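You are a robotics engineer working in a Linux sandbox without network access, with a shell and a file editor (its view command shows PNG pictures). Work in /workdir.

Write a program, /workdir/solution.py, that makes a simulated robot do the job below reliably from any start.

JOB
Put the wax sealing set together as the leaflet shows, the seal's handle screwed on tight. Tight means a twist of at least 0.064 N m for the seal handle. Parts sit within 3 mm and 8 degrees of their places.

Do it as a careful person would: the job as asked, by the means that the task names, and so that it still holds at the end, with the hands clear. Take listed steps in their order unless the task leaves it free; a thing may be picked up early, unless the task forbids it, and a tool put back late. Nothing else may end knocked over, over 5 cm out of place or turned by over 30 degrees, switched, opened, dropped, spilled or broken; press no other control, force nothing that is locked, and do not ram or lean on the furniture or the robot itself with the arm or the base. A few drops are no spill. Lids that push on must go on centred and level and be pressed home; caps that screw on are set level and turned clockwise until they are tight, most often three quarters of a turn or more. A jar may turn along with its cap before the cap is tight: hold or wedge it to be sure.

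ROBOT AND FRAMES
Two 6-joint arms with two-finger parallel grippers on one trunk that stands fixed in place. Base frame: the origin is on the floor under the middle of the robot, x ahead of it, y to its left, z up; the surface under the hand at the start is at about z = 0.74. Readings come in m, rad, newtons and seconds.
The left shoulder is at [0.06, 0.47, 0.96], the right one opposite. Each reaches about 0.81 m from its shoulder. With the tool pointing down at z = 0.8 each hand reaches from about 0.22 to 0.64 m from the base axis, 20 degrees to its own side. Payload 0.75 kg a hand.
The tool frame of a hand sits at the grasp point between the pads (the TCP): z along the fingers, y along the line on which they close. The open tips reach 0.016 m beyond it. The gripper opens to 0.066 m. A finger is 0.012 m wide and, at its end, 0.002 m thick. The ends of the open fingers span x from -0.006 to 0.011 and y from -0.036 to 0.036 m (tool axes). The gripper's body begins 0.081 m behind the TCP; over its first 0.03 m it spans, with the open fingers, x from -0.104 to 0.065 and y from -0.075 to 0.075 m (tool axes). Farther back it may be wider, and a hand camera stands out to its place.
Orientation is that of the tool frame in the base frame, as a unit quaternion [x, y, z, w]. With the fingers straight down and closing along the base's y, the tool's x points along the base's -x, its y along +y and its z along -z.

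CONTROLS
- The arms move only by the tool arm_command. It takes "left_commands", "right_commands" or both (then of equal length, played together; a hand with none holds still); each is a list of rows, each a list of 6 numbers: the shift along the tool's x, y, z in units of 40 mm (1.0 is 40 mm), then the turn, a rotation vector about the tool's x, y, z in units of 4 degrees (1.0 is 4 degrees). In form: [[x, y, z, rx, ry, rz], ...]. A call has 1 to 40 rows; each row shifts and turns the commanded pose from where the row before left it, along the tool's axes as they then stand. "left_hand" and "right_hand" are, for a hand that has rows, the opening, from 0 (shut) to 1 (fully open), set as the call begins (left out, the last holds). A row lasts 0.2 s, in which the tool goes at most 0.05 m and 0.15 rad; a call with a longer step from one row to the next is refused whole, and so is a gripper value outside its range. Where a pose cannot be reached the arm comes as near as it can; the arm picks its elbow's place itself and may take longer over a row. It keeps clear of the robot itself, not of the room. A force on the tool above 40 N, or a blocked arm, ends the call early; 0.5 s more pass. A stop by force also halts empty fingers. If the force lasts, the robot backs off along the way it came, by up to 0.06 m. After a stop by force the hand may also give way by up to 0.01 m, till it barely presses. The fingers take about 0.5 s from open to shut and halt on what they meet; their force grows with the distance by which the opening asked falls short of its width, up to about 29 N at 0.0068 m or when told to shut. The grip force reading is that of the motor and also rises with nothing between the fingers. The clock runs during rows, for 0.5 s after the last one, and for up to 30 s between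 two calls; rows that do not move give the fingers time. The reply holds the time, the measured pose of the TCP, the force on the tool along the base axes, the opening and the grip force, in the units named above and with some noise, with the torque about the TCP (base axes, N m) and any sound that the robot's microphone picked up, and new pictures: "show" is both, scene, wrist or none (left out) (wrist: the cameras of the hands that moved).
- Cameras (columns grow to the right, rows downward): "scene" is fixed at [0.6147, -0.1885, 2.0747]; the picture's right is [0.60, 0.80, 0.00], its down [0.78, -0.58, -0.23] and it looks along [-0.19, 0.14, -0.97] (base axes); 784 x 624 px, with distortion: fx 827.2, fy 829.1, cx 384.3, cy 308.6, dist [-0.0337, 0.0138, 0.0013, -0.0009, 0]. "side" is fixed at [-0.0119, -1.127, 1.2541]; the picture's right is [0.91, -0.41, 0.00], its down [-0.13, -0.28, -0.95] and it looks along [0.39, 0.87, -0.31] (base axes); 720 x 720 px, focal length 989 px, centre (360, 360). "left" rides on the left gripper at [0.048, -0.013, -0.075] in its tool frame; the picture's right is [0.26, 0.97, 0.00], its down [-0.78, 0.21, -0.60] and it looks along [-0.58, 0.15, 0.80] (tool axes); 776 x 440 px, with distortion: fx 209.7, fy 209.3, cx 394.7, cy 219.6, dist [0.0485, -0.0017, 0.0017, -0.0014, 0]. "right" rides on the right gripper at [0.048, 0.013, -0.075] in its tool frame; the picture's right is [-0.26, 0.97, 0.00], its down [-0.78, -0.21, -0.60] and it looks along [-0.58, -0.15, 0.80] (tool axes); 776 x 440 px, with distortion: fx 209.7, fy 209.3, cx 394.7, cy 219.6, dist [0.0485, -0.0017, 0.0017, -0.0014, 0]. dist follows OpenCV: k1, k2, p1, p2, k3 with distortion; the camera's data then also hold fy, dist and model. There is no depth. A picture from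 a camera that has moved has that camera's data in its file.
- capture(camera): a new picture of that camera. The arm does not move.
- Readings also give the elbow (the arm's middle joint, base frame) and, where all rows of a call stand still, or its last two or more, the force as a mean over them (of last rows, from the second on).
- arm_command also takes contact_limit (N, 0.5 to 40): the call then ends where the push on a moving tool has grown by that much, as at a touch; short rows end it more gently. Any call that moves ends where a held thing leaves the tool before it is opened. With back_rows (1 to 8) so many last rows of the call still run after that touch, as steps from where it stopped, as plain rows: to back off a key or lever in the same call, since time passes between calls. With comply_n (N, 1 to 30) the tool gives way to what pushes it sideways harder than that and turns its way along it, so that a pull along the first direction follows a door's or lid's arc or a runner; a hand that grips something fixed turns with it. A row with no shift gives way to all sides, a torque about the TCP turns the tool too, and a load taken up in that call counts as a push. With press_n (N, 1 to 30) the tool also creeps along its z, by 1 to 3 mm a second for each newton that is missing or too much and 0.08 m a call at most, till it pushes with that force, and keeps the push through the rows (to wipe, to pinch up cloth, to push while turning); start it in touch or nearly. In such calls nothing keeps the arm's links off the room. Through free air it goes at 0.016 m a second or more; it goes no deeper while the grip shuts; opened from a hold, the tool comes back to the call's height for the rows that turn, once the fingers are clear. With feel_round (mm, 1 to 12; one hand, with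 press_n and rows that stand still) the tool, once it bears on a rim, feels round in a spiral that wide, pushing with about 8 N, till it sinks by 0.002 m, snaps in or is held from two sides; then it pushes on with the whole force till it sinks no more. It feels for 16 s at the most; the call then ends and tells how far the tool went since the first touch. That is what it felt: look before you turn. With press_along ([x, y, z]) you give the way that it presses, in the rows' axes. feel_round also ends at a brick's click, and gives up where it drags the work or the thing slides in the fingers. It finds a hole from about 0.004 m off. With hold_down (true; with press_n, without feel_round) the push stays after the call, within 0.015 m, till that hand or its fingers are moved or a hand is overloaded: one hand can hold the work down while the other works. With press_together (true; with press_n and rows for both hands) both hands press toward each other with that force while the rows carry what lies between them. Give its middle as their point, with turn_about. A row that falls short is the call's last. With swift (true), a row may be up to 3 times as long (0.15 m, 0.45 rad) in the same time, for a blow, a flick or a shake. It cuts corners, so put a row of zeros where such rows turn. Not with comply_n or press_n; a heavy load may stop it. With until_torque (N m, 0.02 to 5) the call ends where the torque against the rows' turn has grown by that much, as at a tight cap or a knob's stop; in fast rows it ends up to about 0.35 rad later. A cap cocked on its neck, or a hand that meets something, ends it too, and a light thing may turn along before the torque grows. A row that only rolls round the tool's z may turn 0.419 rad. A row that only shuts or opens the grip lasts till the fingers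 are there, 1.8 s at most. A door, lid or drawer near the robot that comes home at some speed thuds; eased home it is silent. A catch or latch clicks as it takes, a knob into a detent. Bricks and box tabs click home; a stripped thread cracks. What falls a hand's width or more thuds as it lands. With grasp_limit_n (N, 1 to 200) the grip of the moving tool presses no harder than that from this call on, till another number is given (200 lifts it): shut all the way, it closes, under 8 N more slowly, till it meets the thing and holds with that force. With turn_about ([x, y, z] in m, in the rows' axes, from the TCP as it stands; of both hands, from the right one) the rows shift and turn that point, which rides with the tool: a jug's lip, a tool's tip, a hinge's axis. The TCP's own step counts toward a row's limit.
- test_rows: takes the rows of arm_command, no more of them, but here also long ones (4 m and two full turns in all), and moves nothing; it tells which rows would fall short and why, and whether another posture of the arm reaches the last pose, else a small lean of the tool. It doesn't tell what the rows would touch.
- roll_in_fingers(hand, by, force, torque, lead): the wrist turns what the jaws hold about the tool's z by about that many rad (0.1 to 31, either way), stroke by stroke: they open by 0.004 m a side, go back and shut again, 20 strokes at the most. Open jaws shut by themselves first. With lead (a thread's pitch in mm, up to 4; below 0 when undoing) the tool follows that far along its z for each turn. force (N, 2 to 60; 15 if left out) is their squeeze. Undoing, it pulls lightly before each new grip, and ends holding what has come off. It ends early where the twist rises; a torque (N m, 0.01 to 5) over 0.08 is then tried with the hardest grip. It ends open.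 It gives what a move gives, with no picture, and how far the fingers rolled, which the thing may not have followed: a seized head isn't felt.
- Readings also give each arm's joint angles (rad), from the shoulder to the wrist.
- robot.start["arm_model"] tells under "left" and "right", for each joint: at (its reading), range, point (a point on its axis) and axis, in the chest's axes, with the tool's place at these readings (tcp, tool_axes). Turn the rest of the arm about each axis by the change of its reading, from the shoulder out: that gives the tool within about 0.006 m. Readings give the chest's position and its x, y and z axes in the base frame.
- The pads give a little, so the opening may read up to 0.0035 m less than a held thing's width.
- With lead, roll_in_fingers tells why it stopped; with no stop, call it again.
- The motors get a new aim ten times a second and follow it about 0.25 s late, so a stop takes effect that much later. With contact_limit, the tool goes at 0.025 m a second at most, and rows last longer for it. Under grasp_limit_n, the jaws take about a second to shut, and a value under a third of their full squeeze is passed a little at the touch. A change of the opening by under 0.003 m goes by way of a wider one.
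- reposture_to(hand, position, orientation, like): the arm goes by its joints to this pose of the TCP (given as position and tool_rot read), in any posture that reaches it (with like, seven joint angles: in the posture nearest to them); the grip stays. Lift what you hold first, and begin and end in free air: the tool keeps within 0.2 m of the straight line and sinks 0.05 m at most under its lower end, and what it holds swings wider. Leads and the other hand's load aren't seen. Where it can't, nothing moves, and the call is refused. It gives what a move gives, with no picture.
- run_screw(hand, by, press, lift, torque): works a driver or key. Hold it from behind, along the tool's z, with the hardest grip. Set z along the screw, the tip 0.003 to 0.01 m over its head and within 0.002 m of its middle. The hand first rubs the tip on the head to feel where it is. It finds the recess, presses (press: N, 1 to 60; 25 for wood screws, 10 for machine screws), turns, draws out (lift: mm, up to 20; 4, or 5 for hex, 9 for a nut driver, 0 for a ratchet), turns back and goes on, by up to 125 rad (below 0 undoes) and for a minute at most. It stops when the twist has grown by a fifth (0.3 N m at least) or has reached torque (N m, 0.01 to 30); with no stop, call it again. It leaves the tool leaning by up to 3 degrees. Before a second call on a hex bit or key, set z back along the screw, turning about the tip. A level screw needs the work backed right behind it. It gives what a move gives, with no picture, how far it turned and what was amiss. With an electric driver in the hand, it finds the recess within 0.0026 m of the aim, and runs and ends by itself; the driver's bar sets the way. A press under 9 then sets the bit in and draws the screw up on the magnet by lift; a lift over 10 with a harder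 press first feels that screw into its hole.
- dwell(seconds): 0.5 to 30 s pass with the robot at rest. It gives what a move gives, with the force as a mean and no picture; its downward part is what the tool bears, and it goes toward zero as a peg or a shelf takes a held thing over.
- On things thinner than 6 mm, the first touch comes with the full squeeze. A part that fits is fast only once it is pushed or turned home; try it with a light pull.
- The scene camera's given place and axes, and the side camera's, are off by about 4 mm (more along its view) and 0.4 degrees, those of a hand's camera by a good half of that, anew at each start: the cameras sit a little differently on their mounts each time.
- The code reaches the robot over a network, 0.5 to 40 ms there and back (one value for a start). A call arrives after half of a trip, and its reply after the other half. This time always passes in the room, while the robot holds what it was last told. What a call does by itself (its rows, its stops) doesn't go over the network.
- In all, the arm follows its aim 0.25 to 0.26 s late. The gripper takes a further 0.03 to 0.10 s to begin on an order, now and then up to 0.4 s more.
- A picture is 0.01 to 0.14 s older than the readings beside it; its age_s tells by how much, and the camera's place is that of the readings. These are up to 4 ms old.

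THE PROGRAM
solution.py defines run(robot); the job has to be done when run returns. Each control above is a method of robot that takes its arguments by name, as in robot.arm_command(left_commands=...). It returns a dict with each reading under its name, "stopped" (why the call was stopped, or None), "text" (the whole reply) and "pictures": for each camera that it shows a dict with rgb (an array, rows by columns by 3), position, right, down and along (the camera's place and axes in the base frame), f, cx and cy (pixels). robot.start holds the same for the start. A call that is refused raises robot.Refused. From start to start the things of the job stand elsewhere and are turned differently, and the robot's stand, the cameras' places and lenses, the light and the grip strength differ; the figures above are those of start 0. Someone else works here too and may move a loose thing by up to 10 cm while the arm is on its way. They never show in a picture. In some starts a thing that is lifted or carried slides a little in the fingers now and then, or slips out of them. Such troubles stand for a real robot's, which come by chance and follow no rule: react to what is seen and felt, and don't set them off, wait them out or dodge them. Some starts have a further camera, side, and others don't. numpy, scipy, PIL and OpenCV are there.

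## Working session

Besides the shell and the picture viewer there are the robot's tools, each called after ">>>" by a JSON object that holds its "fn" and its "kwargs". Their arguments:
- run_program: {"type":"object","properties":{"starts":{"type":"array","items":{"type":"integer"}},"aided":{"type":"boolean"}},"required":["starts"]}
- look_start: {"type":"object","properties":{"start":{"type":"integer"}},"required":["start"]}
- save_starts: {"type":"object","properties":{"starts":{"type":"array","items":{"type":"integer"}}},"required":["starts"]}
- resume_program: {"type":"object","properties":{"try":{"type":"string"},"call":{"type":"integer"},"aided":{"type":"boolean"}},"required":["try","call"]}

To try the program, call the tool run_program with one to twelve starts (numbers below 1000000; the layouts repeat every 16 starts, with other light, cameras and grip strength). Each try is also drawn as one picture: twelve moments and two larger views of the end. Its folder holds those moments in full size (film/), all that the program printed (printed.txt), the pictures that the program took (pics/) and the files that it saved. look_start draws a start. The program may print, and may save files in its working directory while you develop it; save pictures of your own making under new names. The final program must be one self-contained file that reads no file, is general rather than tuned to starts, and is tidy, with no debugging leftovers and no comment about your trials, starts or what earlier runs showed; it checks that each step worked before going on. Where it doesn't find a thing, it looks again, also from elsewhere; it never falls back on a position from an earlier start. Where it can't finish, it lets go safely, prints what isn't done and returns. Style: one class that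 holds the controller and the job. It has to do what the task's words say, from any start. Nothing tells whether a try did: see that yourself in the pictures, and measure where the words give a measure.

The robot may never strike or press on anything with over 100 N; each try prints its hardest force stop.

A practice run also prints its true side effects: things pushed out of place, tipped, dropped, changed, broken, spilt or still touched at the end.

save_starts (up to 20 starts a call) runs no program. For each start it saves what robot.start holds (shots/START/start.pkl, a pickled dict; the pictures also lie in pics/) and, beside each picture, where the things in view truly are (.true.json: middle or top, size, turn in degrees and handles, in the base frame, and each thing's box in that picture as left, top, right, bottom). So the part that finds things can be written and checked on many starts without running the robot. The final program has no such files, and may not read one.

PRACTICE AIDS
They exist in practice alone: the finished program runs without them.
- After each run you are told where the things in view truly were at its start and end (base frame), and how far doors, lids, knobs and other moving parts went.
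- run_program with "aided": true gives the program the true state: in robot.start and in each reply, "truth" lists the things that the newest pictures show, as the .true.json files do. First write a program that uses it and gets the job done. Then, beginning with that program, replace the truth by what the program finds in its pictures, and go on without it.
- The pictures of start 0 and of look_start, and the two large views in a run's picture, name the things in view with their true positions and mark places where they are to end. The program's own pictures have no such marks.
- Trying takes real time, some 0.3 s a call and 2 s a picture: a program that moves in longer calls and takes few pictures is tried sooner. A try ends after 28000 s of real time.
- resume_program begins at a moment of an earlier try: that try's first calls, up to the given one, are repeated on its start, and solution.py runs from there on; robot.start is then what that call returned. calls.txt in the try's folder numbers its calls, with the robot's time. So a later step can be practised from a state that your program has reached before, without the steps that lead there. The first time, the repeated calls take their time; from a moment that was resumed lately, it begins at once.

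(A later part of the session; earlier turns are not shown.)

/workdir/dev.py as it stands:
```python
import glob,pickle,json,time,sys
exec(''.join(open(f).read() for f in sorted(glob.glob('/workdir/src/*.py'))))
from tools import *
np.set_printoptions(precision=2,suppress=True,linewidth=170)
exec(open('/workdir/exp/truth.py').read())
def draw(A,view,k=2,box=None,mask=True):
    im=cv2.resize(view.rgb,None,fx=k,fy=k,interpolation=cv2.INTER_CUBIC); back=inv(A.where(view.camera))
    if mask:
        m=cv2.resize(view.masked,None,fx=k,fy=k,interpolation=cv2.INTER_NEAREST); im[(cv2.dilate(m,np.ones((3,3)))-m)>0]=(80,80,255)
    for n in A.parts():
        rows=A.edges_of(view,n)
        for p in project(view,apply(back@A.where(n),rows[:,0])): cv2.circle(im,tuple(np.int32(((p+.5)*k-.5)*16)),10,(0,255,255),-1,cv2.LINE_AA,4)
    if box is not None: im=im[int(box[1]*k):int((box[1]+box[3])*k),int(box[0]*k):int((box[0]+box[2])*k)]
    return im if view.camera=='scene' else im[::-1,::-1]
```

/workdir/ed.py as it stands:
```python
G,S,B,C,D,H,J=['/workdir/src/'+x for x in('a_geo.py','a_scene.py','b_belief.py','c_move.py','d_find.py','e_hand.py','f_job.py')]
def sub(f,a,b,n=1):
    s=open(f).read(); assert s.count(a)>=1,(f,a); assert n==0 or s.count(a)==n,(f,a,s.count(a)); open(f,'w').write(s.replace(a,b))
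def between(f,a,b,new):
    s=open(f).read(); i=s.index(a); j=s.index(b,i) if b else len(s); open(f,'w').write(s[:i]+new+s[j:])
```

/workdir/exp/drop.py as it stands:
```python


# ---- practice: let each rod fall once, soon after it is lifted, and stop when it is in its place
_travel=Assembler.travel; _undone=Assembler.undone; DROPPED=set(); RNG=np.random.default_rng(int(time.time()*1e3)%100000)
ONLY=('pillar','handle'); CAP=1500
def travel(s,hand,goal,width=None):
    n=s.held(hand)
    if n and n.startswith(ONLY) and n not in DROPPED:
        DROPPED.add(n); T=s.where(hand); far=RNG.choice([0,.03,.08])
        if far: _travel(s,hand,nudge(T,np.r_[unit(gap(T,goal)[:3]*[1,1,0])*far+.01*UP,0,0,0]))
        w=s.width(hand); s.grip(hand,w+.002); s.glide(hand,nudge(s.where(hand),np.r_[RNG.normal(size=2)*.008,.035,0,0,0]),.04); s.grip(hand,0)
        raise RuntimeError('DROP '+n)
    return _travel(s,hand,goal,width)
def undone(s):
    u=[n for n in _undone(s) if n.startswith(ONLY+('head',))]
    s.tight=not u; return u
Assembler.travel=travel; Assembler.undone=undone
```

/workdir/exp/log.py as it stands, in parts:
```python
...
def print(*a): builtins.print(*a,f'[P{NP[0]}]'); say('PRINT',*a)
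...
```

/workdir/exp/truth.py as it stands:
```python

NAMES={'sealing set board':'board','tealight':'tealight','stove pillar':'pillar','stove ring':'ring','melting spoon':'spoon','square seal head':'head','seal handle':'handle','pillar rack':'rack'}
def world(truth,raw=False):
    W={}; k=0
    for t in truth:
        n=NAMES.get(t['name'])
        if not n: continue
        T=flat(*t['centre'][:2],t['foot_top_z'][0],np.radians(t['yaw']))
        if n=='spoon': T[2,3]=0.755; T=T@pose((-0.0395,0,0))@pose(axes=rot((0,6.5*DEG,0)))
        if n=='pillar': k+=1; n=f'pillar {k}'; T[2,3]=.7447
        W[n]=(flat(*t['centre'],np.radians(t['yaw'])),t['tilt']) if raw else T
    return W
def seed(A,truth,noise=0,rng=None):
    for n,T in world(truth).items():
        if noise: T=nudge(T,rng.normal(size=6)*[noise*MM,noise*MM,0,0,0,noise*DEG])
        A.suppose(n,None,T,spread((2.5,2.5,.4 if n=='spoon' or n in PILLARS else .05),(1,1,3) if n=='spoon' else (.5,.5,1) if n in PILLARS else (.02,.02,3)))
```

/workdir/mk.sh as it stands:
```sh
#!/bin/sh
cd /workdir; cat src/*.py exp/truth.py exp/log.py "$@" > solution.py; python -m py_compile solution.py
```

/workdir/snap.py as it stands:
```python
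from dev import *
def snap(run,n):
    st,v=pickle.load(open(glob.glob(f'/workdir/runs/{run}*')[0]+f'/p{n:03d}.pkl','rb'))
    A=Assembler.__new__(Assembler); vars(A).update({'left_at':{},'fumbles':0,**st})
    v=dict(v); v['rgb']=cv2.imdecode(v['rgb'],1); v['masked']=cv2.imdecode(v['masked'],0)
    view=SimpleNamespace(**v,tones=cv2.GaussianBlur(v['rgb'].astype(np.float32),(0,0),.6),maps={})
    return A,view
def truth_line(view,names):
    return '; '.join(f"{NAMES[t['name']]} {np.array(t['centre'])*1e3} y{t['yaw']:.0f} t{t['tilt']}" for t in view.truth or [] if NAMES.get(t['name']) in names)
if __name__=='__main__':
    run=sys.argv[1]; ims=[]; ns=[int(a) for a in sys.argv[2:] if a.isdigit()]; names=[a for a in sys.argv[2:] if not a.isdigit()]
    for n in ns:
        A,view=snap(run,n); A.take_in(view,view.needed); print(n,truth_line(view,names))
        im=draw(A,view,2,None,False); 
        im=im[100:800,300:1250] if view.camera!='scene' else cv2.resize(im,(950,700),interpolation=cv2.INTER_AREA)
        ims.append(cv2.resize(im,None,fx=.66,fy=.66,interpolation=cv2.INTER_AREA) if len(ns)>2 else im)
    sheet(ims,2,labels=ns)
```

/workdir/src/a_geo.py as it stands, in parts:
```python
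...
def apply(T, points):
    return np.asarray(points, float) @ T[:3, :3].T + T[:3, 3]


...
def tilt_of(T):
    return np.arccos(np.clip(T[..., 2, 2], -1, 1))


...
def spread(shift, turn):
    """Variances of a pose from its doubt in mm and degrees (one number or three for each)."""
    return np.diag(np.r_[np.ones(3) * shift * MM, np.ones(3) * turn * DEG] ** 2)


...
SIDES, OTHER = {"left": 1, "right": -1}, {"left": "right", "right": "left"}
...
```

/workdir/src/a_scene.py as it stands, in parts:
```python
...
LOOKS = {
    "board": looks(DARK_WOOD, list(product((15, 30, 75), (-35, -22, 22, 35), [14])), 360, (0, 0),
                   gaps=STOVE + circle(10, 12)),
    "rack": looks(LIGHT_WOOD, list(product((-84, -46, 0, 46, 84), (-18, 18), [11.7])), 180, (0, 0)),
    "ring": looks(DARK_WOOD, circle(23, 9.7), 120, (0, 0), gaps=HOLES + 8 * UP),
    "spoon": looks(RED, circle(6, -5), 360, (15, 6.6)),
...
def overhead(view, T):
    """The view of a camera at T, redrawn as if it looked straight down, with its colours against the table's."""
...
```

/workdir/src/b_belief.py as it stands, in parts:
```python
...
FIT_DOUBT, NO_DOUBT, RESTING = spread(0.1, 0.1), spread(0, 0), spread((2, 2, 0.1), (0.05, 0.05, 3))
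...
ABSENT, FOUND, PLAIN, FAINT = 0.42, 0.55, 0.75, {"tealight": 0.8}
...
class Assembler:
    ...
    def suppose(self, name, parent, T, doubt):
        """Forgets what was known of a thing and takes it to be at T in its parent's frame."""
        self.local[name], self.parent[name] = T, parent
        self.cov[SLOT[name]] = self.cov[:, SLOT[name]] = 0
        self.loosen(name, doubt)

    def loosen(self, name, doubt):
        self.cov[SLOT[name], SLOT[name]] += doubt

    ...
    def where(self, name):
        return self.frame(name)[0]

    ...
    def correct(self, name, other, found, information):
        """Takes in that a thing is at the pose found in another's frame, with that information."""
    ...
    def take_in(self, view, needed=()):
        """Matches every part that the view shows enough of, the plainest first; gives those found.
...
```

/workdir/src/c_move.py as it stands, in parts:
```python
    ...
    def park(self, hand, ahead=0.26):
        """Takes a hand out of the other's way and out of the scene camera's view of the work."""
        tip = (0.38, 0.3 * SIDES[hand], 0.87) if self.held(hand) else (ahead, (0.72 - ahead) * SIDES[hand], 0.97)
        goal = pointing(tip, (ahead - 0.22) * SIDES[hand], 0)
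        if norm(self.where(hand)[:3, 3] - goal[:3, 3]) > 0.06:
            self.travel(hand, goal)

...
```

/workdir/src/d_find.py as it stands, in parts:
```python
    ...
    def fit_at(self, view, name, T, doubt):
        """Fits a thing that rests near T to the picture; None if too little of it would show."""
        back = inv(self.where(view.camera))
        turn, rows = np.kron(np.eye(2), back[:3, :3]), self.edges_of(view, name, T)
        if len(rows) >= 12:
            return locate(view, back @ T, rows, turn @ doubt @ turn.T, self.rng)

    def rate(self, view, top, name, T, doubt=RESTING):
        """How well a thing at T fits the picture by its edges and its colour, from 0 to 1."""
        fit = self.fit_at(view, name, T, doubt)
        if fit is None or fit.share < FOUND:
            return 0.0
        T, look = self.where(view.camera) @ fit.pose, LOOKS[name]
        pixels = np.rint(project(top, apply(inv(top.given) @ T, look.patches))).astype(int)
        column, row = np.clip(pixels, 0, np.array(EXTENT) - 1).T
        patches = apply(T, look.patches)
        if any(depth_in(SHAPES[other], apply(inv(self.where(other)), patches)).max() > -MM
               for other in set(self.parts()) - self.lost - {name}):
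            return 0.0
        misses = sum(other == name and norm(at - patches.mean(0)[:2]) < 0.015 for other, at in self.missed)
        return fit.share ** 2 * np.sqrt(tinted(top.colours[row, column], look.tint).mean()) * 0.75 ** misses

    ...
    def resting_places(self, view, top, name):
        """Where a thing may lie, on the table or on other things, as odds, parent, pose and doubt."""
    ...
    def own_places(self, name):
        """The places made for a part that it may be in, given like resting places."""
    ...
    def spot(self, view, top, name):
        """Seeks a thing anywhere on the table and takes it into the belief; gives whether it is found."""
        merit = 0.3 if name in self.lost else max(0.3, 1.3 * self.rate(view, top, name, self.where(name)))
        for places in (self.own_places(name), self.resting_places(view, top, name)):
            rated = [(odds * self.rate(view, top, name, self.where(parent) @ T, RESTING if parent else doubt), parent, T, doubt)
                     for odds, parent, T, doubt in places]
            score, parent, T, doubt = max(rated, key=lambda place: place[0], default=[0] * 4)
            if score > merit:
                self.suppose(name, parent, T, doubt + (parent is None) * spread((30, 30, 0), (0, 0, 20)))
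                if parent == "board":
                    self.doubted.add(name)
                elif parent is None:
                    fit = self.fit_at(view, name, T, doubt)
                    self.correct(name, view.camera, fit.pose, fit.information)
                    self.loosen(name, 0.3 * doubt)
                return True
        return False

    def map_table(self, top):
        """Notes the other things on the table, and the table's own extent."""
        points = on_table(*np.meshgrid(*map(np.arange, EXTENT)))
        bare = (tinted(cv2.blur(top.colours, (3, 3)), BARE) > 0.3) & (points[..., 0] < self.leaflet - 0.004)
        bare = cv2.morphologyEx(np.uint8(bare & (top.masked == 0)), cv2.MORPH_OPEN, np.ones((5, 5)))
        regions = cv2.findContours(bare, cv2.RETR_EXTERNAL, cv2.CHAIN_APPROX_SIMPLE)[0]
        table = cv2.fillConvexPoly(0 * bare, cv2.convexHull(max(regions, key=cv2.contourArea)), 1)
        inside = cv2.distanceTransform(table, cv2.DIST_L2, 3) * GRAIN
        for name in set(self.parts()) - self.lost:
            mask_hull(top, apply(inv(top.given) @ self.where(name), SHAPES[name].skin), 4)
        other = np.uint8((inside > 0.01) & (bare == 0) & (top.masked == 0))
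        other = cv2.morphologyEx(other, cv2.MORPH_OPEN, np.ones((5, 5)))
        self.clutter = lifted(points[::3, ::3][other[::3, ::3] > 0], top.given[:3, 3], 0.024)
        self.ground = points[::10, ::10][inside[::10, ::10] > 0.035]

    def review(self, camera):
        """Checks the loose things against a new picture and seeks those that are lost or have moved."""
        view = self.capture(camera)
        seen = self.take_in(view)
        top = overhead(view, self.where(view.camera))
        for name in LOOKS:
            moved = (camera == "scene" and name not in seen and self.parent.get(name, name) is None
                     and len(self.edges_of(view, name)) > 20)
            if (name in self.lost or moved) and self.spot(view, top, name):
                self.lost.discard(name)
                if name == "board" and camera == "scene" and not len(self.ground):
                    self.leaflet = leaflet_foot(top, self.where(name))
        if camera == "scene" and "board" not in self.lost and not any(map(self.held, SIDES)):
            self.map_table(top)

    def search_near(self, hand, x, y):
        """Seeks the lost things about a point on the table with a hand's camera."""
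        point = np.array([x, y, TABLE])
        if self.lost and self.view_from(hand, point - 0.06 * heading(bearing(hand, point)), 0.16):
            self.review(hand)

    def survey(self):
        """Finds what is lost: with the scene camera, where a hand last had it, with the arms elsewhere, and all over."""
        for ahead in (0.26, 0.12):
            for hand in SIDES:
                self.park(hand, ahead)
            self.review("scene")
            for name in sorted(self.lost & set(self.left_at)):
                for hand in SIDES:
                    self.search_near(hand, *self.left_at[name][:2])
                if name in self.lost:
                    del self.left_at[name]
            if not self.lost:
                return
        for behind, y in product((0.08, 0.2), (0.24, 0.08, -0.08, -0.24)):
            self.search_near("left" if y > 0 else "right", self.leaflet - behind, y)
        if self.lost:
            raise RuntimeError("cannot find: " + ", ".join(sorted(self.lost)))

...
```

View /workdir/v/a.png

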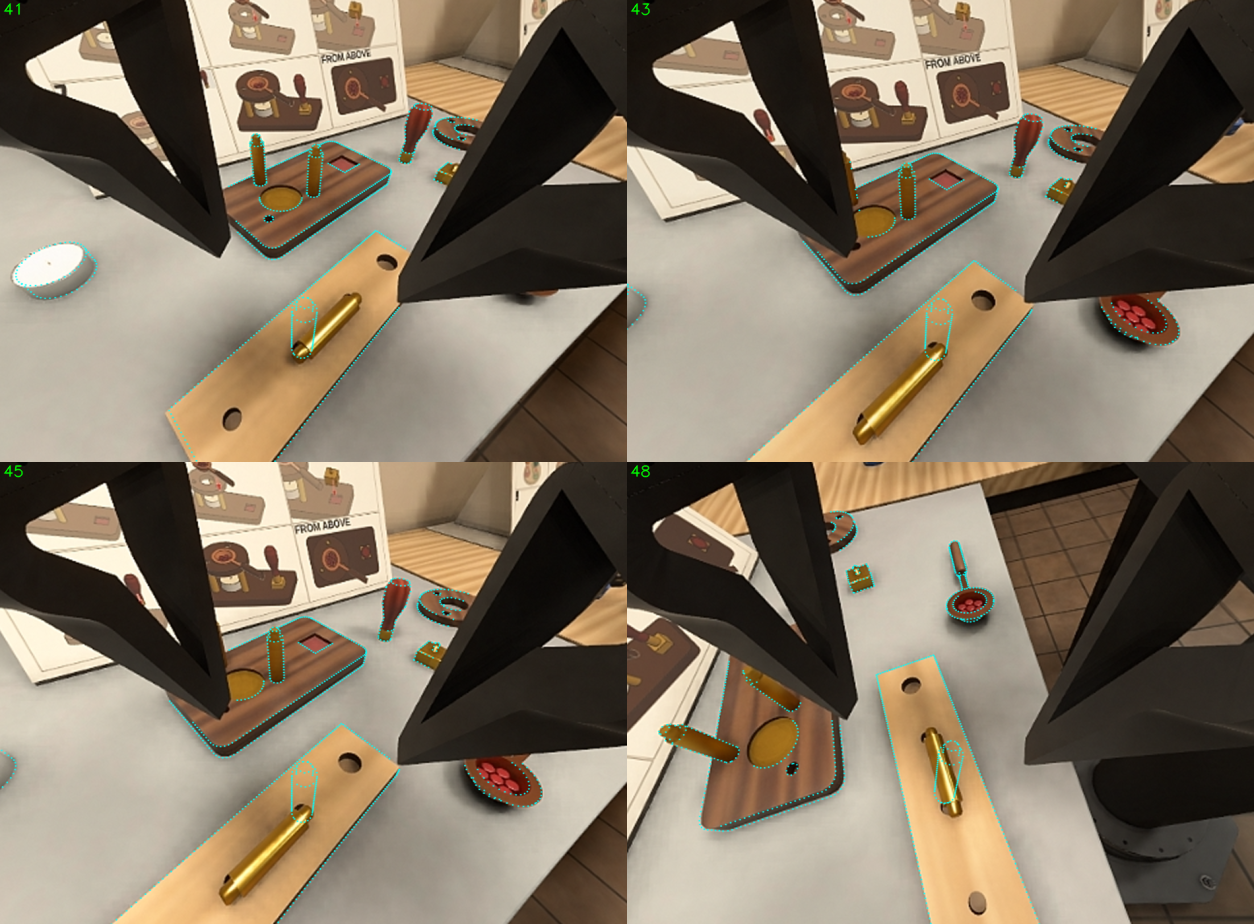

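```bash
cd /workdir && export OMP_NUM_THREADS=1 OPENBLAS_NUM_THREADS=1; cat > t28.py <<'E'
# pooled candidates for a lost part in a logged picture
from snap import *
run,n,name=sys.argv[1],int(sys.argv[2]),' '.join(sys.argv[3:])
A,view=snap(run,n); A.lost.add(name); A.left_at.setdefault(name,A.where(name)[:3,3]); A.take_in(view); top=overhead(view,A.where(view.camera)); t0=time.time()
R=[(o*A.rate(view,top,name,A.where(p)@T,RESTING if p else d),o,p,A.where(p)@T,d) for o,p,T,d in [*A.own_places(name),*A.resting_places(view,top,name)]]
print(view.camera,truth_line(view,[name.split()[0]]),'%.0fs'%(time.time()-t0))
for s,o,p,T,d in sorted(R,key=lambda r:-r[0])[:4]: print('  %.2f odds %.2f share %.2f'%(s,o,A.fit_at(view,name,T,RESTING if p else d).share),p,apply(T,LOOKS[name].patches.mean(0))*1e3,'tilt %.0f'%np.degrees(tilt_of(T)))
E
(for n in 40 41 43; do python t28.py 023_start0 $n pillar 2; done) > /tmp/a & (for n in 48; do python t28.py 023_start0 $n pillar 2; done; for n in 24 25; do python t28.py 023_start0 $n pillar 3; done) > /tmp/b; wait; cat /tmp/a /tmp/b
```

```text
scene pillar [539.  44. 775.] y-57 t0; pillar [383.  75. 758.] y12 t90; pillar [499.   9. 775.] y14 t0 3s
  0.55 odds 1.70 share 0.74 rack [388.84  95.12 772.79] tilt 0
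  0.53 odds 1.70 share 0.74 rack [399.06  50.27 772.85] tilt 0
  0.41 odds 0.96 share 0.69 None [395.23  85.2  780.  ] tilt 0
  0.40 odds 0.96 share 0.76 None [395.23  70.34 780.  ] tilt 0
left camera pillar [539.  44. 775.] y-57 t0; pillar [383.  75. 758.] y12 t90; pillar [499.   9. 775.] y14 t0 5s
  0.61 odds 0.96 share 0.96 None [389.75  75.66 757.73] tilt 90
  0.33 odds 0.96 share 0.69 None [379.26  85.15 780.  ] tilt 0
  0.00 odds 1.70 share 0.18 rack [409.12   5.4  772.91] tilt 0
  0.00 odds 1.70 share 0.17 rack [398.92  50.25 772.85] tilt 0
left camera pillar [539.  44. 775.] y-57 t0; pillar [383.  75. 758.] y12 t90; pillar [499.   9. 775.] y14 t0 5s
  0.63 odds 0.96 share 0.98 None [388.4   76.71 757.73] tilt 90
  0.24 odds 0.96 share 0.49 None [382.18  64.21 780.  ] tilt 0
  0.24 odds 0.96 share 0.62 None [389.52  92.66 780.  ] tilt 0
  0.21 odds 0.96 share 0.59 None [384.94  97.25 780.  ] tilt 0
left camera pillar [539.  44. 775.] y-57 t0; pillar [383.  75. 758.] y12 t90; pillar [499.   9. 775.] y14 t0 5s
  0.62 odds 0.96 share 0.93 None [390.83  74.   757.73] tilt 90
  0.27 odds 0.96 share 0.65 None [383.18  73.65 780.  ] tilt 0
  0.26 odds 0.96 share 0.59 None [380.4   78.28 780.  ] tilt 0
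  0.23 odds 0.96 share 0.67 None [385.96  97.74 780.  ] tilt 0
scene pillar [539.  46. 775.] y-57 t0; pillar [382.  96. 773.] y-77 t0; pillar [439.  16. 754.] y-79 t68 2s
  0.60 odds 0.96 share 0.90 None [444.02  14.62 752.15] tilt 108
  0.34 odds 1.70 share 0.70 rack [408.26   5.19 772.9 ] tilt 0
  0.29 odds 0.96 share 0.66 None [416.59  -9.92 757.71] tilt 89
  0.22 odds 1.60 share 0.66 None [412.05 134.99 768.  ] tilt 0
left camera pillar [539.  46. 775.] y-57 t0; pillar [382.  96. 773.] y-77 t0; pillar [439.  16. 754.] y-79 t68 6s
  0.58 odds 0.96 share 0.94 None [442.84  13.93 753.09] tilt 68
  0.08 odds 0.96 share 0.65 None [501.69 -12.   759.71] tilt 89
  0.07 odds 0.96 share 0.70 None [476.67  -2.78 759.69] tilt 91
  0.00 odds 1.70 share 0.19 rack [408.32   4.88 772.92] tilt 0
```

```bash
cd /workdir && export OMP_NUM_THREADS=1 OPENBLAS_NUM_THREADS=1; python - <<'E'
from ed import *
sub(D,'''        if fit is None or fit.share < FOUND:
            return 0.0''','''        if fit is None or fit.share < (FOUND if view.camera == "scene" else PLAIN * FAINT.get(name, 1)):
            return 0.0''')
between(D,'''        for places in (self.own_places(name)''','''    def map_table''','''        rated = [(odds * self.rate(view, top, name, self.where(parent) @ T, RESTING if parent else doubt), parent, T, doubt)
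                 for odds, parent, T, doubt in [*self.own_places(name), *self.resting_places(view, top, name)]]
        score, parent, T, doubt = max(rated, key=lambda place: place[0], default=[0] * 4)
        if score <= merit:
            return False
        self.suppose(name, parent, T, doubt + (parent is None) * spread((30, 30, 0), (0, 0, 20)))
        if parent == "board":
            self.doubted.add(name)
        elif parent is None:
            fit = self.fit_at(view, name, T, doubt)
            self.correct(name, view.camera, fit.pose, fit.information)
            self.loosen(name, 0.3 * doubt)
        return True

''')
sub(D,'''            moved = (camera == "scene" and name not in seen and self.parent.get(name, name) is None
''','''            moved = (camera == "scene" and name not in [*seen, *self.left_at] and self.parent.get(name, name) is None
''')
between(D,'''    def survey(self):''','''        for behind, y in product''','''    def survey(self):
        """Finds what is lost: where a hand last had it, with the scene camera, with the arms elsewhere, and all over."""
        for x, y, _ in [self.left_at[name] for name in sorted(self.lost & set(self.left_at))]:
            for hand in sorted(SIDES, key=lambda hand: -SIDES[hand] * y):
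                self.search_near(hand, x, y)
        for ahead in (0.26, 0.12):
            for hand in SIDES:
                self.park(hand, ahead)
            self.review("scene")
            if not self.lost:
                return
            self.left_at = {name: at for name, at in self.left_at.items() if name not in self.lost}
''')
E
./mk.sh exp/drop.py
```

```text
(no output)
```

>>> {"fn": "run_program", "kwargs": {"starts": [0,8,10,12,21,23], "aided": true}}

```text
start 0: the program ran to its end; ended at 614 s after 336 calls; force stops 0; side effects: none; picture: runs/024_start0/film.png
truly, at the start (base frame, m): sealing set board middle [0.515, 0.005, 0.747], turned -78.0 degrees; tealight middle [0.521, 0.21, 0.747], turned 20.0 degrees; stove pillar middle [0.377, 0.136, 0.773], turned -79.0 degrees; stove pillar middle [0.386, 0.091, 0.773], turned -79.0 degrees; stove pillar middle [0.395, 0.046, 0.773], turned -79.0 degrees; stove ring middle [0.514, -0.255, 0.745], turned 140.0 degrees; melting spoon middle [0.347, -0.108, 0.748], turned -88.0 degrees; square seal head middle [0.457, -0.146, 0.75], turned -77.0 degrees; seal handle middle [0.512, -0.135, 0.773], turned -162.0 degrees; pillar rack middle [0.39, 0.068, 0.746], turned -79.0 degrees; letter-m type block middle [0.426, 0.33, 0.752], turned -87.0 degrees; maple washi roll middle [0.306, -0.454, 0.755], turned -90.0 degrees; daisy washi roll middle [0.379, -0.454, 0.747], turned -90.0 degrees; starry washi roll middle [0.452, -0.454, 0.747], turned -90.0 degrees; letter-u type block middle [0.511, 0.335, 0.752], turned -94.0 degrees; letter-t type block middle [0.411, 0.41, 0.752], turned -85.0 degrees
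truly, at the end (base frame, m): sealing set board middle [0.516, 0.004, 0.747], turned -78.0 degrees; tealight middle [0.521, 0.21, 0.747], turned 20.0 degrees; stove pillar middle [0.5, 0.009, 0.775], turned -165.0 degrees; stove pillar middle [0.539, 0.045, 0.775], turned -69.0 degrees; stove pillar middle [0.488, 0.062, 0.775], turned -92.0 degrees; stove ring middle [0.514, -0.255, 0.745], turned 140.0 degrees; melting spoon middle [0.347, -0.108, 0.748], turned -88.0 degrees; square seal head middle [0.528, -0.049, 0.761], turned -78.0 degrees; seal handle middle [0.528, -0.049, 0.801], turned -158.0 degrees; maple washi roll middle [0.306, -0.454, 0.755], turned -90.0 degrees; spotted washi roll middle [0.306, -0.527, 0.747], turned -90.0 degrees; letter-w type block middle [0.376, 0.483, 0.752], turned -86.0 degrees; daisy washi roll middle [0.379, -0.454, 0.747], turned -90.0 degrees; locking wedge middle [0.361, 0.55, 0.75], turned -10.0 degrees; maple washi roll middle [0.379, -0.527, 0.747], turned -90.0 degrees; letter-t type block middle [0.411, 0.41, 0.752], turned -85.0 degrees
Step failed: DROP pillar 1 [P9]
Step failed: DROP pillar 3 [P25]
Step failed: DROP pillar 2 [P41]
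Step failed: DROP handle [P66]
The set is together and the handle is tight. [P80]

start 8: the program ran to its end; ended at 820 s after 425 calls; force stops 0; side effects: none; picture: runs/024_start8/film.png
truly, at the start (base frame, m): sealing set board middle [0.49, -0.105, 0.747], turned -106.0 degrees; tealight middle [0.484, 0.145, 0.747], turned 52.0 degrees; stove pillar middle [0.347, 0.055, 0.773], turned -83.0 degrees; stove pillar middle [0.352, 0.009, 0.773], turned -83.0 degrees; stove pillar middle [0.358, -0.036, 0.773], turned -83.0 degrees; stove ring middle [0.481, -0.27, 0.745], turned 0.0 degrees; melting spoon middle [0.377, -0.219, 0.748], turned -98.0 degrees; square seal head middle [0.4, 0.122, 0.75], turned -52.0 degrees; seal handle middle [0.546, 0.116, 0.773], turned 60.0 degrees; pillar rack middle [0.355, -0.013, 0.746], turned -83.0 degrees; letter-m type block middle [0.426, 0.28, 0.752], turned -87.0 degrees; letter-u type block middle [0.511, 0.285, 0.752], turned -94.0 degrees; letter-t type block middle [0.411, 0.36, 0.752], turned -85.0 degrees; daisy washi roll middle [0.379, -0.504, 0.747], turned -90.0 degrees; maple washi roll middle [0.306, -0.504, 0.755], turned -90.0 degrees; starry washi roll middle [0.452, -0.504, 0.747], turned -90.0 degrees
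truly, at the end (base frame, m): sealing set board middle [0.49, -0.106, 0.747], turned -106.0 degrees; tealight middle [0.484, 0.145, 0.747], turned 52.0 degrees; stove pillar middle [0.53, -0.079, 0.775], turned -99.0 degrees; stove pillar middle [0.478, -0.092, 0.775], turned -73.0 degrees; stove pillar middle [0.492, -0.041, 0.775], turned -108.0 degrees; stove ring middle [0.481, -0.27, 0.745], turned 0.0 degrees; melting spoon middle [0.377, -0.219, 0.748], turned -98.0 degrees; square seal head middle [0.476, -0.157, 0.761], turned -106.0 degrees; seal handle middle [0.476, -0.157, 0.801], turned -136.0 degrees; maple washi roll middle [0.306, -0.504, 0.755], turned -90.0 degrees; locking wedge middle [0.361, 0.5, 0.75], turned -10.0 degrees; letter-w type block middle [0.376, 0.433, 0.752], turned -86.0 degrees; spotted washi roll middle [0.306, -0.577, 0.747], turned -90.0 degrees; daisy washi roll middle [0.379, -0.504, 0.747], turned -90.0 degrees; letter-v type block middle [0.431, 0.495, 0.752], turned -95.0 degrees; letter-t type block middle [0.411, 0.36, 0.752], turned -85.0 degrees
Step failed: DROP pillar 1 [P9]
Step failed: DROP pillar 2 [P24]
Step failed: DROP pillar 3 [P48]
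Step failed: DROP handle [P81]
The set is together and the handle is tight. [P95]

start 10: the program ran to its end; ended at 631 s after 384 calls; force stops 0; side effects: none; picture: runs/024_start10/film.png
truly, at the start (base frame, m): sealing set board middle [0.501, 0.007, 0.747], turned 98.0 degrees; tealight middle [0.537, 0.204, 0.747], turned 133.0 degrees; stove pillar middle [0.394, 0.151, 0.773], turned -90.0 degrees; stove pillar middle [0.393, 0.105, 0.773], turned -90.0 degrees; stove pillar middle [0.393, 0.059, 0.773], turned -90.0 degrees; stove ring middle [0.49, -0.186, 0.745], turned -171.0 degrees; melting spoon middle [0.383, -0.165, 0.748], turned -103.0 degrees; square seal head middle [0.375, 0.282, 0.75], turned -27.0 degrees; seal handle middle [0.382, -0.055, 0.773], turned 41.0 degrees; pillar rack middle [0.393, 0.082, 0.746], turned -90.0 degrees; letter-m type block middle [0.426, 0.33, 0.752], turned -87.0 degrees; letter-u type block middle [0.511, 0.335, 0.752], turned -94.0 degrees; letter-t type block middle [0.411, 0.41, 0.752], turned -85.0 degrees; maple washi roll middle [0.306, -0.454, 0.755], turned -90.0 degrees; daisy washi roll middle [0.379, -0.454, 0.747], turned -90.0 degrees; starry washi roll middle [0.452, -0.454, 0.747], turned -90.0 degrees
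truly, at the end (base frame, m): sealing set board middle [0.5, 0.007, 0.747], turned 98.0 degrees; tealight middle [0.537, 0.204, 0.747], turned 133.0 degrees; stove pillar middle [0.518, 0.0, 0.775], turned -102.0 degrees; stove pillar middle [0.525, -0.053, 0.775], turned -104.0 degrees; stove pillar middle [0.475, -0.033, 0.775], turned -90.0 degrees; stove ring middle [0.49, -0.186, 0.745], turned -171.0 degrees; melting spoon middle [0.383, -0.165, 0.748], turned -103.0 degrees; square seal head middle [0.493, 0.06, 0.761], turned 8.0 degrees; seal handle middle [0.493, 0.06, 0.801], turned 52.0 degrees; maple washi roll middle [0.306, -0.454, 0.755], turned -90.0 degrees; spotted washi roll middle [0.306, -0.527, 0.747], turned -90.0 degrees; letter-w type block middle [0.376, 0.483, 0.752], turned -86.0 degrees; daisy washi roll middle [0.379, -0.454, 0.747], turned -90.0 degrees; locking wedge middle [0.361, 0.55, 0.75], turned -10.0 degrees; maple washi roll middle [0.379, -0.527, 0.747], turned -90.0 degrees; letter-t type block middle [0.411, 0.41, 0.752], turned -85.0 degrees
Step failed: DROP pillar 2 [P9]
Step failed: DROP pillar 3 [P24]
Step failed: DROP pillar 1 [P42]
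Step failed: not where it should be: head [P54]
Step failed: DROP handle [P68]
The set is together and the handle is tight. [P82]

start 12: the program ran to its end; ended at 523 s after 333 calls; force stops 0; side effects: none; picture: runs/024_start12/film.png
truly, at the start (base frame, m): sealing set board middle [0.551, 0.059, 0.747], turned -107.0 degrees; tealight middle [0.527, 0.224, 0.747], turned -20.0 degrees; stove pillar middle [0.418, 0.155, 0.773], turned -90.0 degrees; stove pillar middle [0.418, 0.109, 0.773], turned -90.0 degrees; stove pillar middle [0.418, 0.063, 0.773], turned -90.0 degrees; stove ring middle [0.558, -0.23, 0.745], turned 9.0 degrees; melting spoon middle [0.436, -0.14, 0.748], turned -71.0 degrees; square seal head middle [0.419, 0.231, 0.75], turned -89.0 degrees; seal handle middle [0.461, 0.234, 0.773], turned -4.0 degrees; pillar rack middle [0.418, 0.086, 0.746], turned -90.0 degrees; letter-m type block middle [0.476, 0.33, 0.752], turned -87.0 degrees; letter-t type block middle [0.461, 0.41, 0.752], turned -85.0 degrees; letter-u type block middle [0.561, 0.335, 0.752], turned -94.0 degrees; letter-w type block middle [0.426, 0.483, 0.752], turned -86.0 degrees; sealing set leaflet middle [0.745, -0.025, 0.873], turned -90.0 degrees; locking wedge middle [0.411, 0.55, 0.75], turned -10.0 degrees
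truly, at the end (base frame, m): sealing set board middle [0.552, 0.058, 0.747], turned -107.0 degrees; tealight middle [0.527, 0.224, 0.747], turned -20.0 degrees; stove pillar middle [0.592, 0.084, 0.775], turned -76.0 degrees; stove pillar middle [0.555, 0.122, 0.775], turned -77.0 degrees; stove pillar middle [0.54, 0.071, 0.775], turned -83.0 degrees; stove ring middle [0.558, -0.23, 0.745], turned 9.0 degrees; melting spoon middle [0.436, -0.14, 0.748], turned -71.0 degrees; square seal head middle [0.536, 0.006, 0.761], turned -107.0 degrees; seal handle middle [0.536, 0.006, 0.801], turned 10.0 degrees; maple washi roll middle [0.356, -0.454, 0.755], turned -90.0 degrees; spotted washi roll middle [0.356, -0.527, 0.747], turned -90.0 degrees; daisy washi roll middle [0.429, -0.454, 0.747], turned -90.0 degrees; letter-w type block middle [0.426, 0.483, 0.752], turned -86.0 degrees; striped washi roll middle [0.356, -0.6, 0.747], turned -90.0 degrees; locking wedge middle [0.411, 0.55, 0.75], turned -10.0 degrees; maple washi roll middle [0.429, -0.527, 0.747], turned -90.0 degrees
Step failed: DROP pillar 1 [P9]
Step failed: DROP pillar 2 [P24]
Step failed: DROP pillar 3 [P39]
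Step failed: DROP handle [P63]
The set is together and the handle is tight. [P77]

start 21: the program ran to its end; ended at 622 s after 334 calls; force stops 0; side effects: none; picture: runs/024_start21/film.png
truly, at the start (base frame, m): sealing set board middle [0.491, -0.031, 0.747], turned -86.0 degrees; tealight middle [0.576, 0.254, 0.747], turned -122.0 degrees; stove pillar middle [0.376, 0.181, 0.773], turned -84.0 degrees; stove pillar middle [0.381, 0.135, 0.773], turned -84.0 degrees; stove pillar middle [0.386, 0.089, 0.773], turned -84.0 degrees; stove ring middle [0.462, -0.187, 0.745], turned 84.0 degrees; melting spoon middle [0.373, -0.113, 0.748], turned -84.0 degrees; square seal head middle [0.549, -0.277, 0.75], turned -51.0 degrees; seal handle middle [0.546, 0.112, 0.773], turned -148.0 degrees; letter-m type block middle [0.426, 0.33, 0.752], turned -87.0 degrees; letter-u type block middle [0.511, 0.335, 0.752], turned -94.0 degrees; pillar rack middle [0.383, 0.112, 0.746], turned -84.0 degrees; letter-t type block middle [0.411, 0.41, 0.752], turned -85.0 degrees; letter-w type block middle [0.376, 0.483, 0.752], turned -86.0 degrees; sealing set leaflet middle [0.695, -0.025, 0.873], turned -90.0 degrees; type holder middle [0.516, 0.505, 0.753], turned -90.0 degrees
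truly, at the end (base frame, m): sealing set board middle [0.492, -0.032, 0.747], turned -86.0 degrees; tealight middle [0.576, 0.254, 0.747], turned -122.0 degrees; stove pillar middle [0.473, 0.03, 0.775], turned -74.0 degrees; stove pillar middle [0.521, 0.006, 0.775], turned -59.0 degrees; stove pillar middle [0.476, -0.023, 0.775], turned -99.0 degrees; stove ring middle [0.462, -0.187, 0.745], turned 84.0 degrees; melting spoon middle [0.373, -0.113, 0.748], turned -84.0 degrees; square seal head middle [0.496, -0.085, 0.761], turned 3.0 degrees; seal handle middle [0.496, -0.085, 0.801], turned -137.0 degrees; maple washi roll middle [0.306, -0.454, 0.755], turned -90.0 degrees; spotted washi roll middle [0.306, -0.527, 0.747], turned -90.0 degrees; daisy washi roll middle [0.379, -0.454, 0.747], turned -90.0 degrees; letter-w type block middle [0.376, 0.483, 0.752], turned -86.0 degrees; locking wedge middle [0.361, 0.55, 0.75], turned -10.0 degrees; maple washi roll middle [0.379, -0.527, 0.747], turned -90.0 degrees; striped washi roll middle [0.306, -0.6, 0.747], turned -90.0 degrees
Step failed: DROP pillar 1 [P9]
Step failed: DROP pillar 3 [P24]
Step failed: DROP pillar 2 [P39]
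Step failed: DROP handle [P63]
The set is together and the handle is tight. [P77]

start 23: the program ran to its end; ended at 573 s after 319 calls; force stops 0; side effects: none; picture: runs/024_start23/film.png
truly, at the start (base frame, m): sealing set board middle [0.52, 0.003, 0.747], turned -90.0 degrees; tealight middle [0.489, 0.216, 0.747], turned 53.0 degrees; stove pillar middle [0.403, 0.176, 0.773], turned -92.0 degrees; stove pillar middle [0.401, 0.13, 0.773], turned -92.0 degrees; stove pillar middle [0.399, 0.084, 0.773], turned -92.0 degrees; stove ring middle [0.491, -0.225, 0.745], turned -129.0 degrees; melting spoon middle [0.351, -0.201, 0.748], turned -96.0 degrees; square seal head middle [0.367, -0.07, 0.75], turned 110.0 degrees; seal handle middle [0.425, 0.275, 0.773], turned -82.0 degrees; pillar rack middle [0.4, 0.107, 0.746], turned -92.0 degrees; letter-m type block middle [0.426, 0.33, 0.752], turned -87.0 degrees; letter-u type block middle [0.511, 0.335, 0.752], turned -94.0 degrees; letter-t type block middle [0.411, 0.41, 0.752], turned -85.0 degrees; letter-w type block middle [0.376, 0.483, 0.752], turned -86.0 degrees; type holder middle [0.516, 0.505, 0.753], turned -90.0 degrees; locking wedge middle [0.361, 0.55, 0.75], turned -10.0 degrees
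truly, at the end (base frame, m): sealing set board middle [0.52, 0.002, 0.747], turned -90.0 degrees; tealight middle [0.489, 0.216, 0.747], turned 53.0 degrees; stove pillar middle [0.551, 0.038, 0.775], turned -118.0 degrees; stove pillar middle [0.505, 0.065, 0.775], turned -84.0 degrees; stove pillar middle [0.505, 0.011, 0.775], turned -104.0 degrees; stove ring middle [0.491, -0.225, 0.745], turned -129.0 degrees; melting spoon middle [0.351, -0.201, 0.748], turned -96.0 degrees; square seal head middle [0.521, -0.052, 0.761], turned 90.0 degrees; seal handle middle [0.521, -0.052, 0.801], turned 154.0 degrees; maple washi roll middle [0.306, -0.454, 0.755], turned -90.0 degrees; spotted washi roll middle [0.306, -0.527, 0.747], turned -90.0 degrees; letter-w type block middle [0.376, 0.483, 0.752], turned -86.0 degrees; daisy washi roll middle [0.379, -0.454, 0.747], turned -90.0 degrees; maple washi roll middle [0.379, -0.527, 0.747], turned -90.0 degrees; letter-t type block middle [0.411, 0.41, 0.752], turned -85.0 degrees; striped washi roll middle [0.306, -0.6, 0.747], turned -90.0 degrees
Step failed: DROP pillar 1 [P9]
Step failed: DROP pillar 2 [P33]
Step failed: DROP pillar 3 [P48]
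Step failed: DROP handle [P72]
The set is together and the handle is tight. [P86]
```

```bash
cd /workdir && python brief.py 024; cp -r src old/src_025; ./mk.sh
```

```text
024_0  S pil1@82l20 !DROP pillar 1! S pil1@138l20* pil1@147l20. pil3@183l20 !DROP pillar 3! S pil3@219l65. pil2@293l10* pil2@302l10 !DROP pillar 2! S pil2@376l10. hea@420r20. han@476r15 !DROP handle! S han@518r15. screw@565r30x23: I END 613
024_10  S pil2@82r25~ !DROP pillar 2! S pil2@139r25. pil3@188l20 !DROP pillar 3! S pil3@245l20.. pil1@314r15 !DROP pillar 1! S pil1@381r10~. hea@430l5 !where it should be: head! S hea@458l5. han@500l10 !DROP handle! S han@557l10~. screw@603l15x31: I END 631
024_12  S pil1@82l20 !DROP pillar 1! S pil1@137l25. pil2@182l10 !DROP pillar 2! S pil2@218l10~. pil3@269l15~ !DROP pillar 3! S pil3@308l15~. hea@352l25~. han@400l25 !DROP handle! S han@445l25. screw@492l40x17: I END 522
024_21  S pil1@82l20 !DROP pillar 1! S pil1@134l20~. pil3@177r20 !DROP pillar 3! S pil3@251r20~. pil2@298l10 !DROP pillar 2! S pil2@349l10. hea@390r10. han@442l35 !DROP handle! S han@507l35~. screw@552r0x37: I END 621
024_23  S pil1@80l20 !DROP pillar 1! S pil1@131l20_T. pil1@167l25. pil2@199l10 !DROP pillar 2! S pil2@238l10. pil3@280l20 !DROP pillar 3! S pil3@318l20. hea@356r15. han@403l35 !DROP handle! S han@456l35. screw@502r30x27: I END 573
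024_8  S pil1@81r15 !DROP pillar 1! S pil1@135r15~. pil2@190r15~ !DROP pillar 2! S pil2@233r70~_T. pil2@313l55. pil3@390r5 !DROP pillar 3! S pil3@448l85_T. pil3@513l55. hea@568r30. han@636l20_T !DROP handle! S han@700l50. screw@753r0x37: I END 819
```

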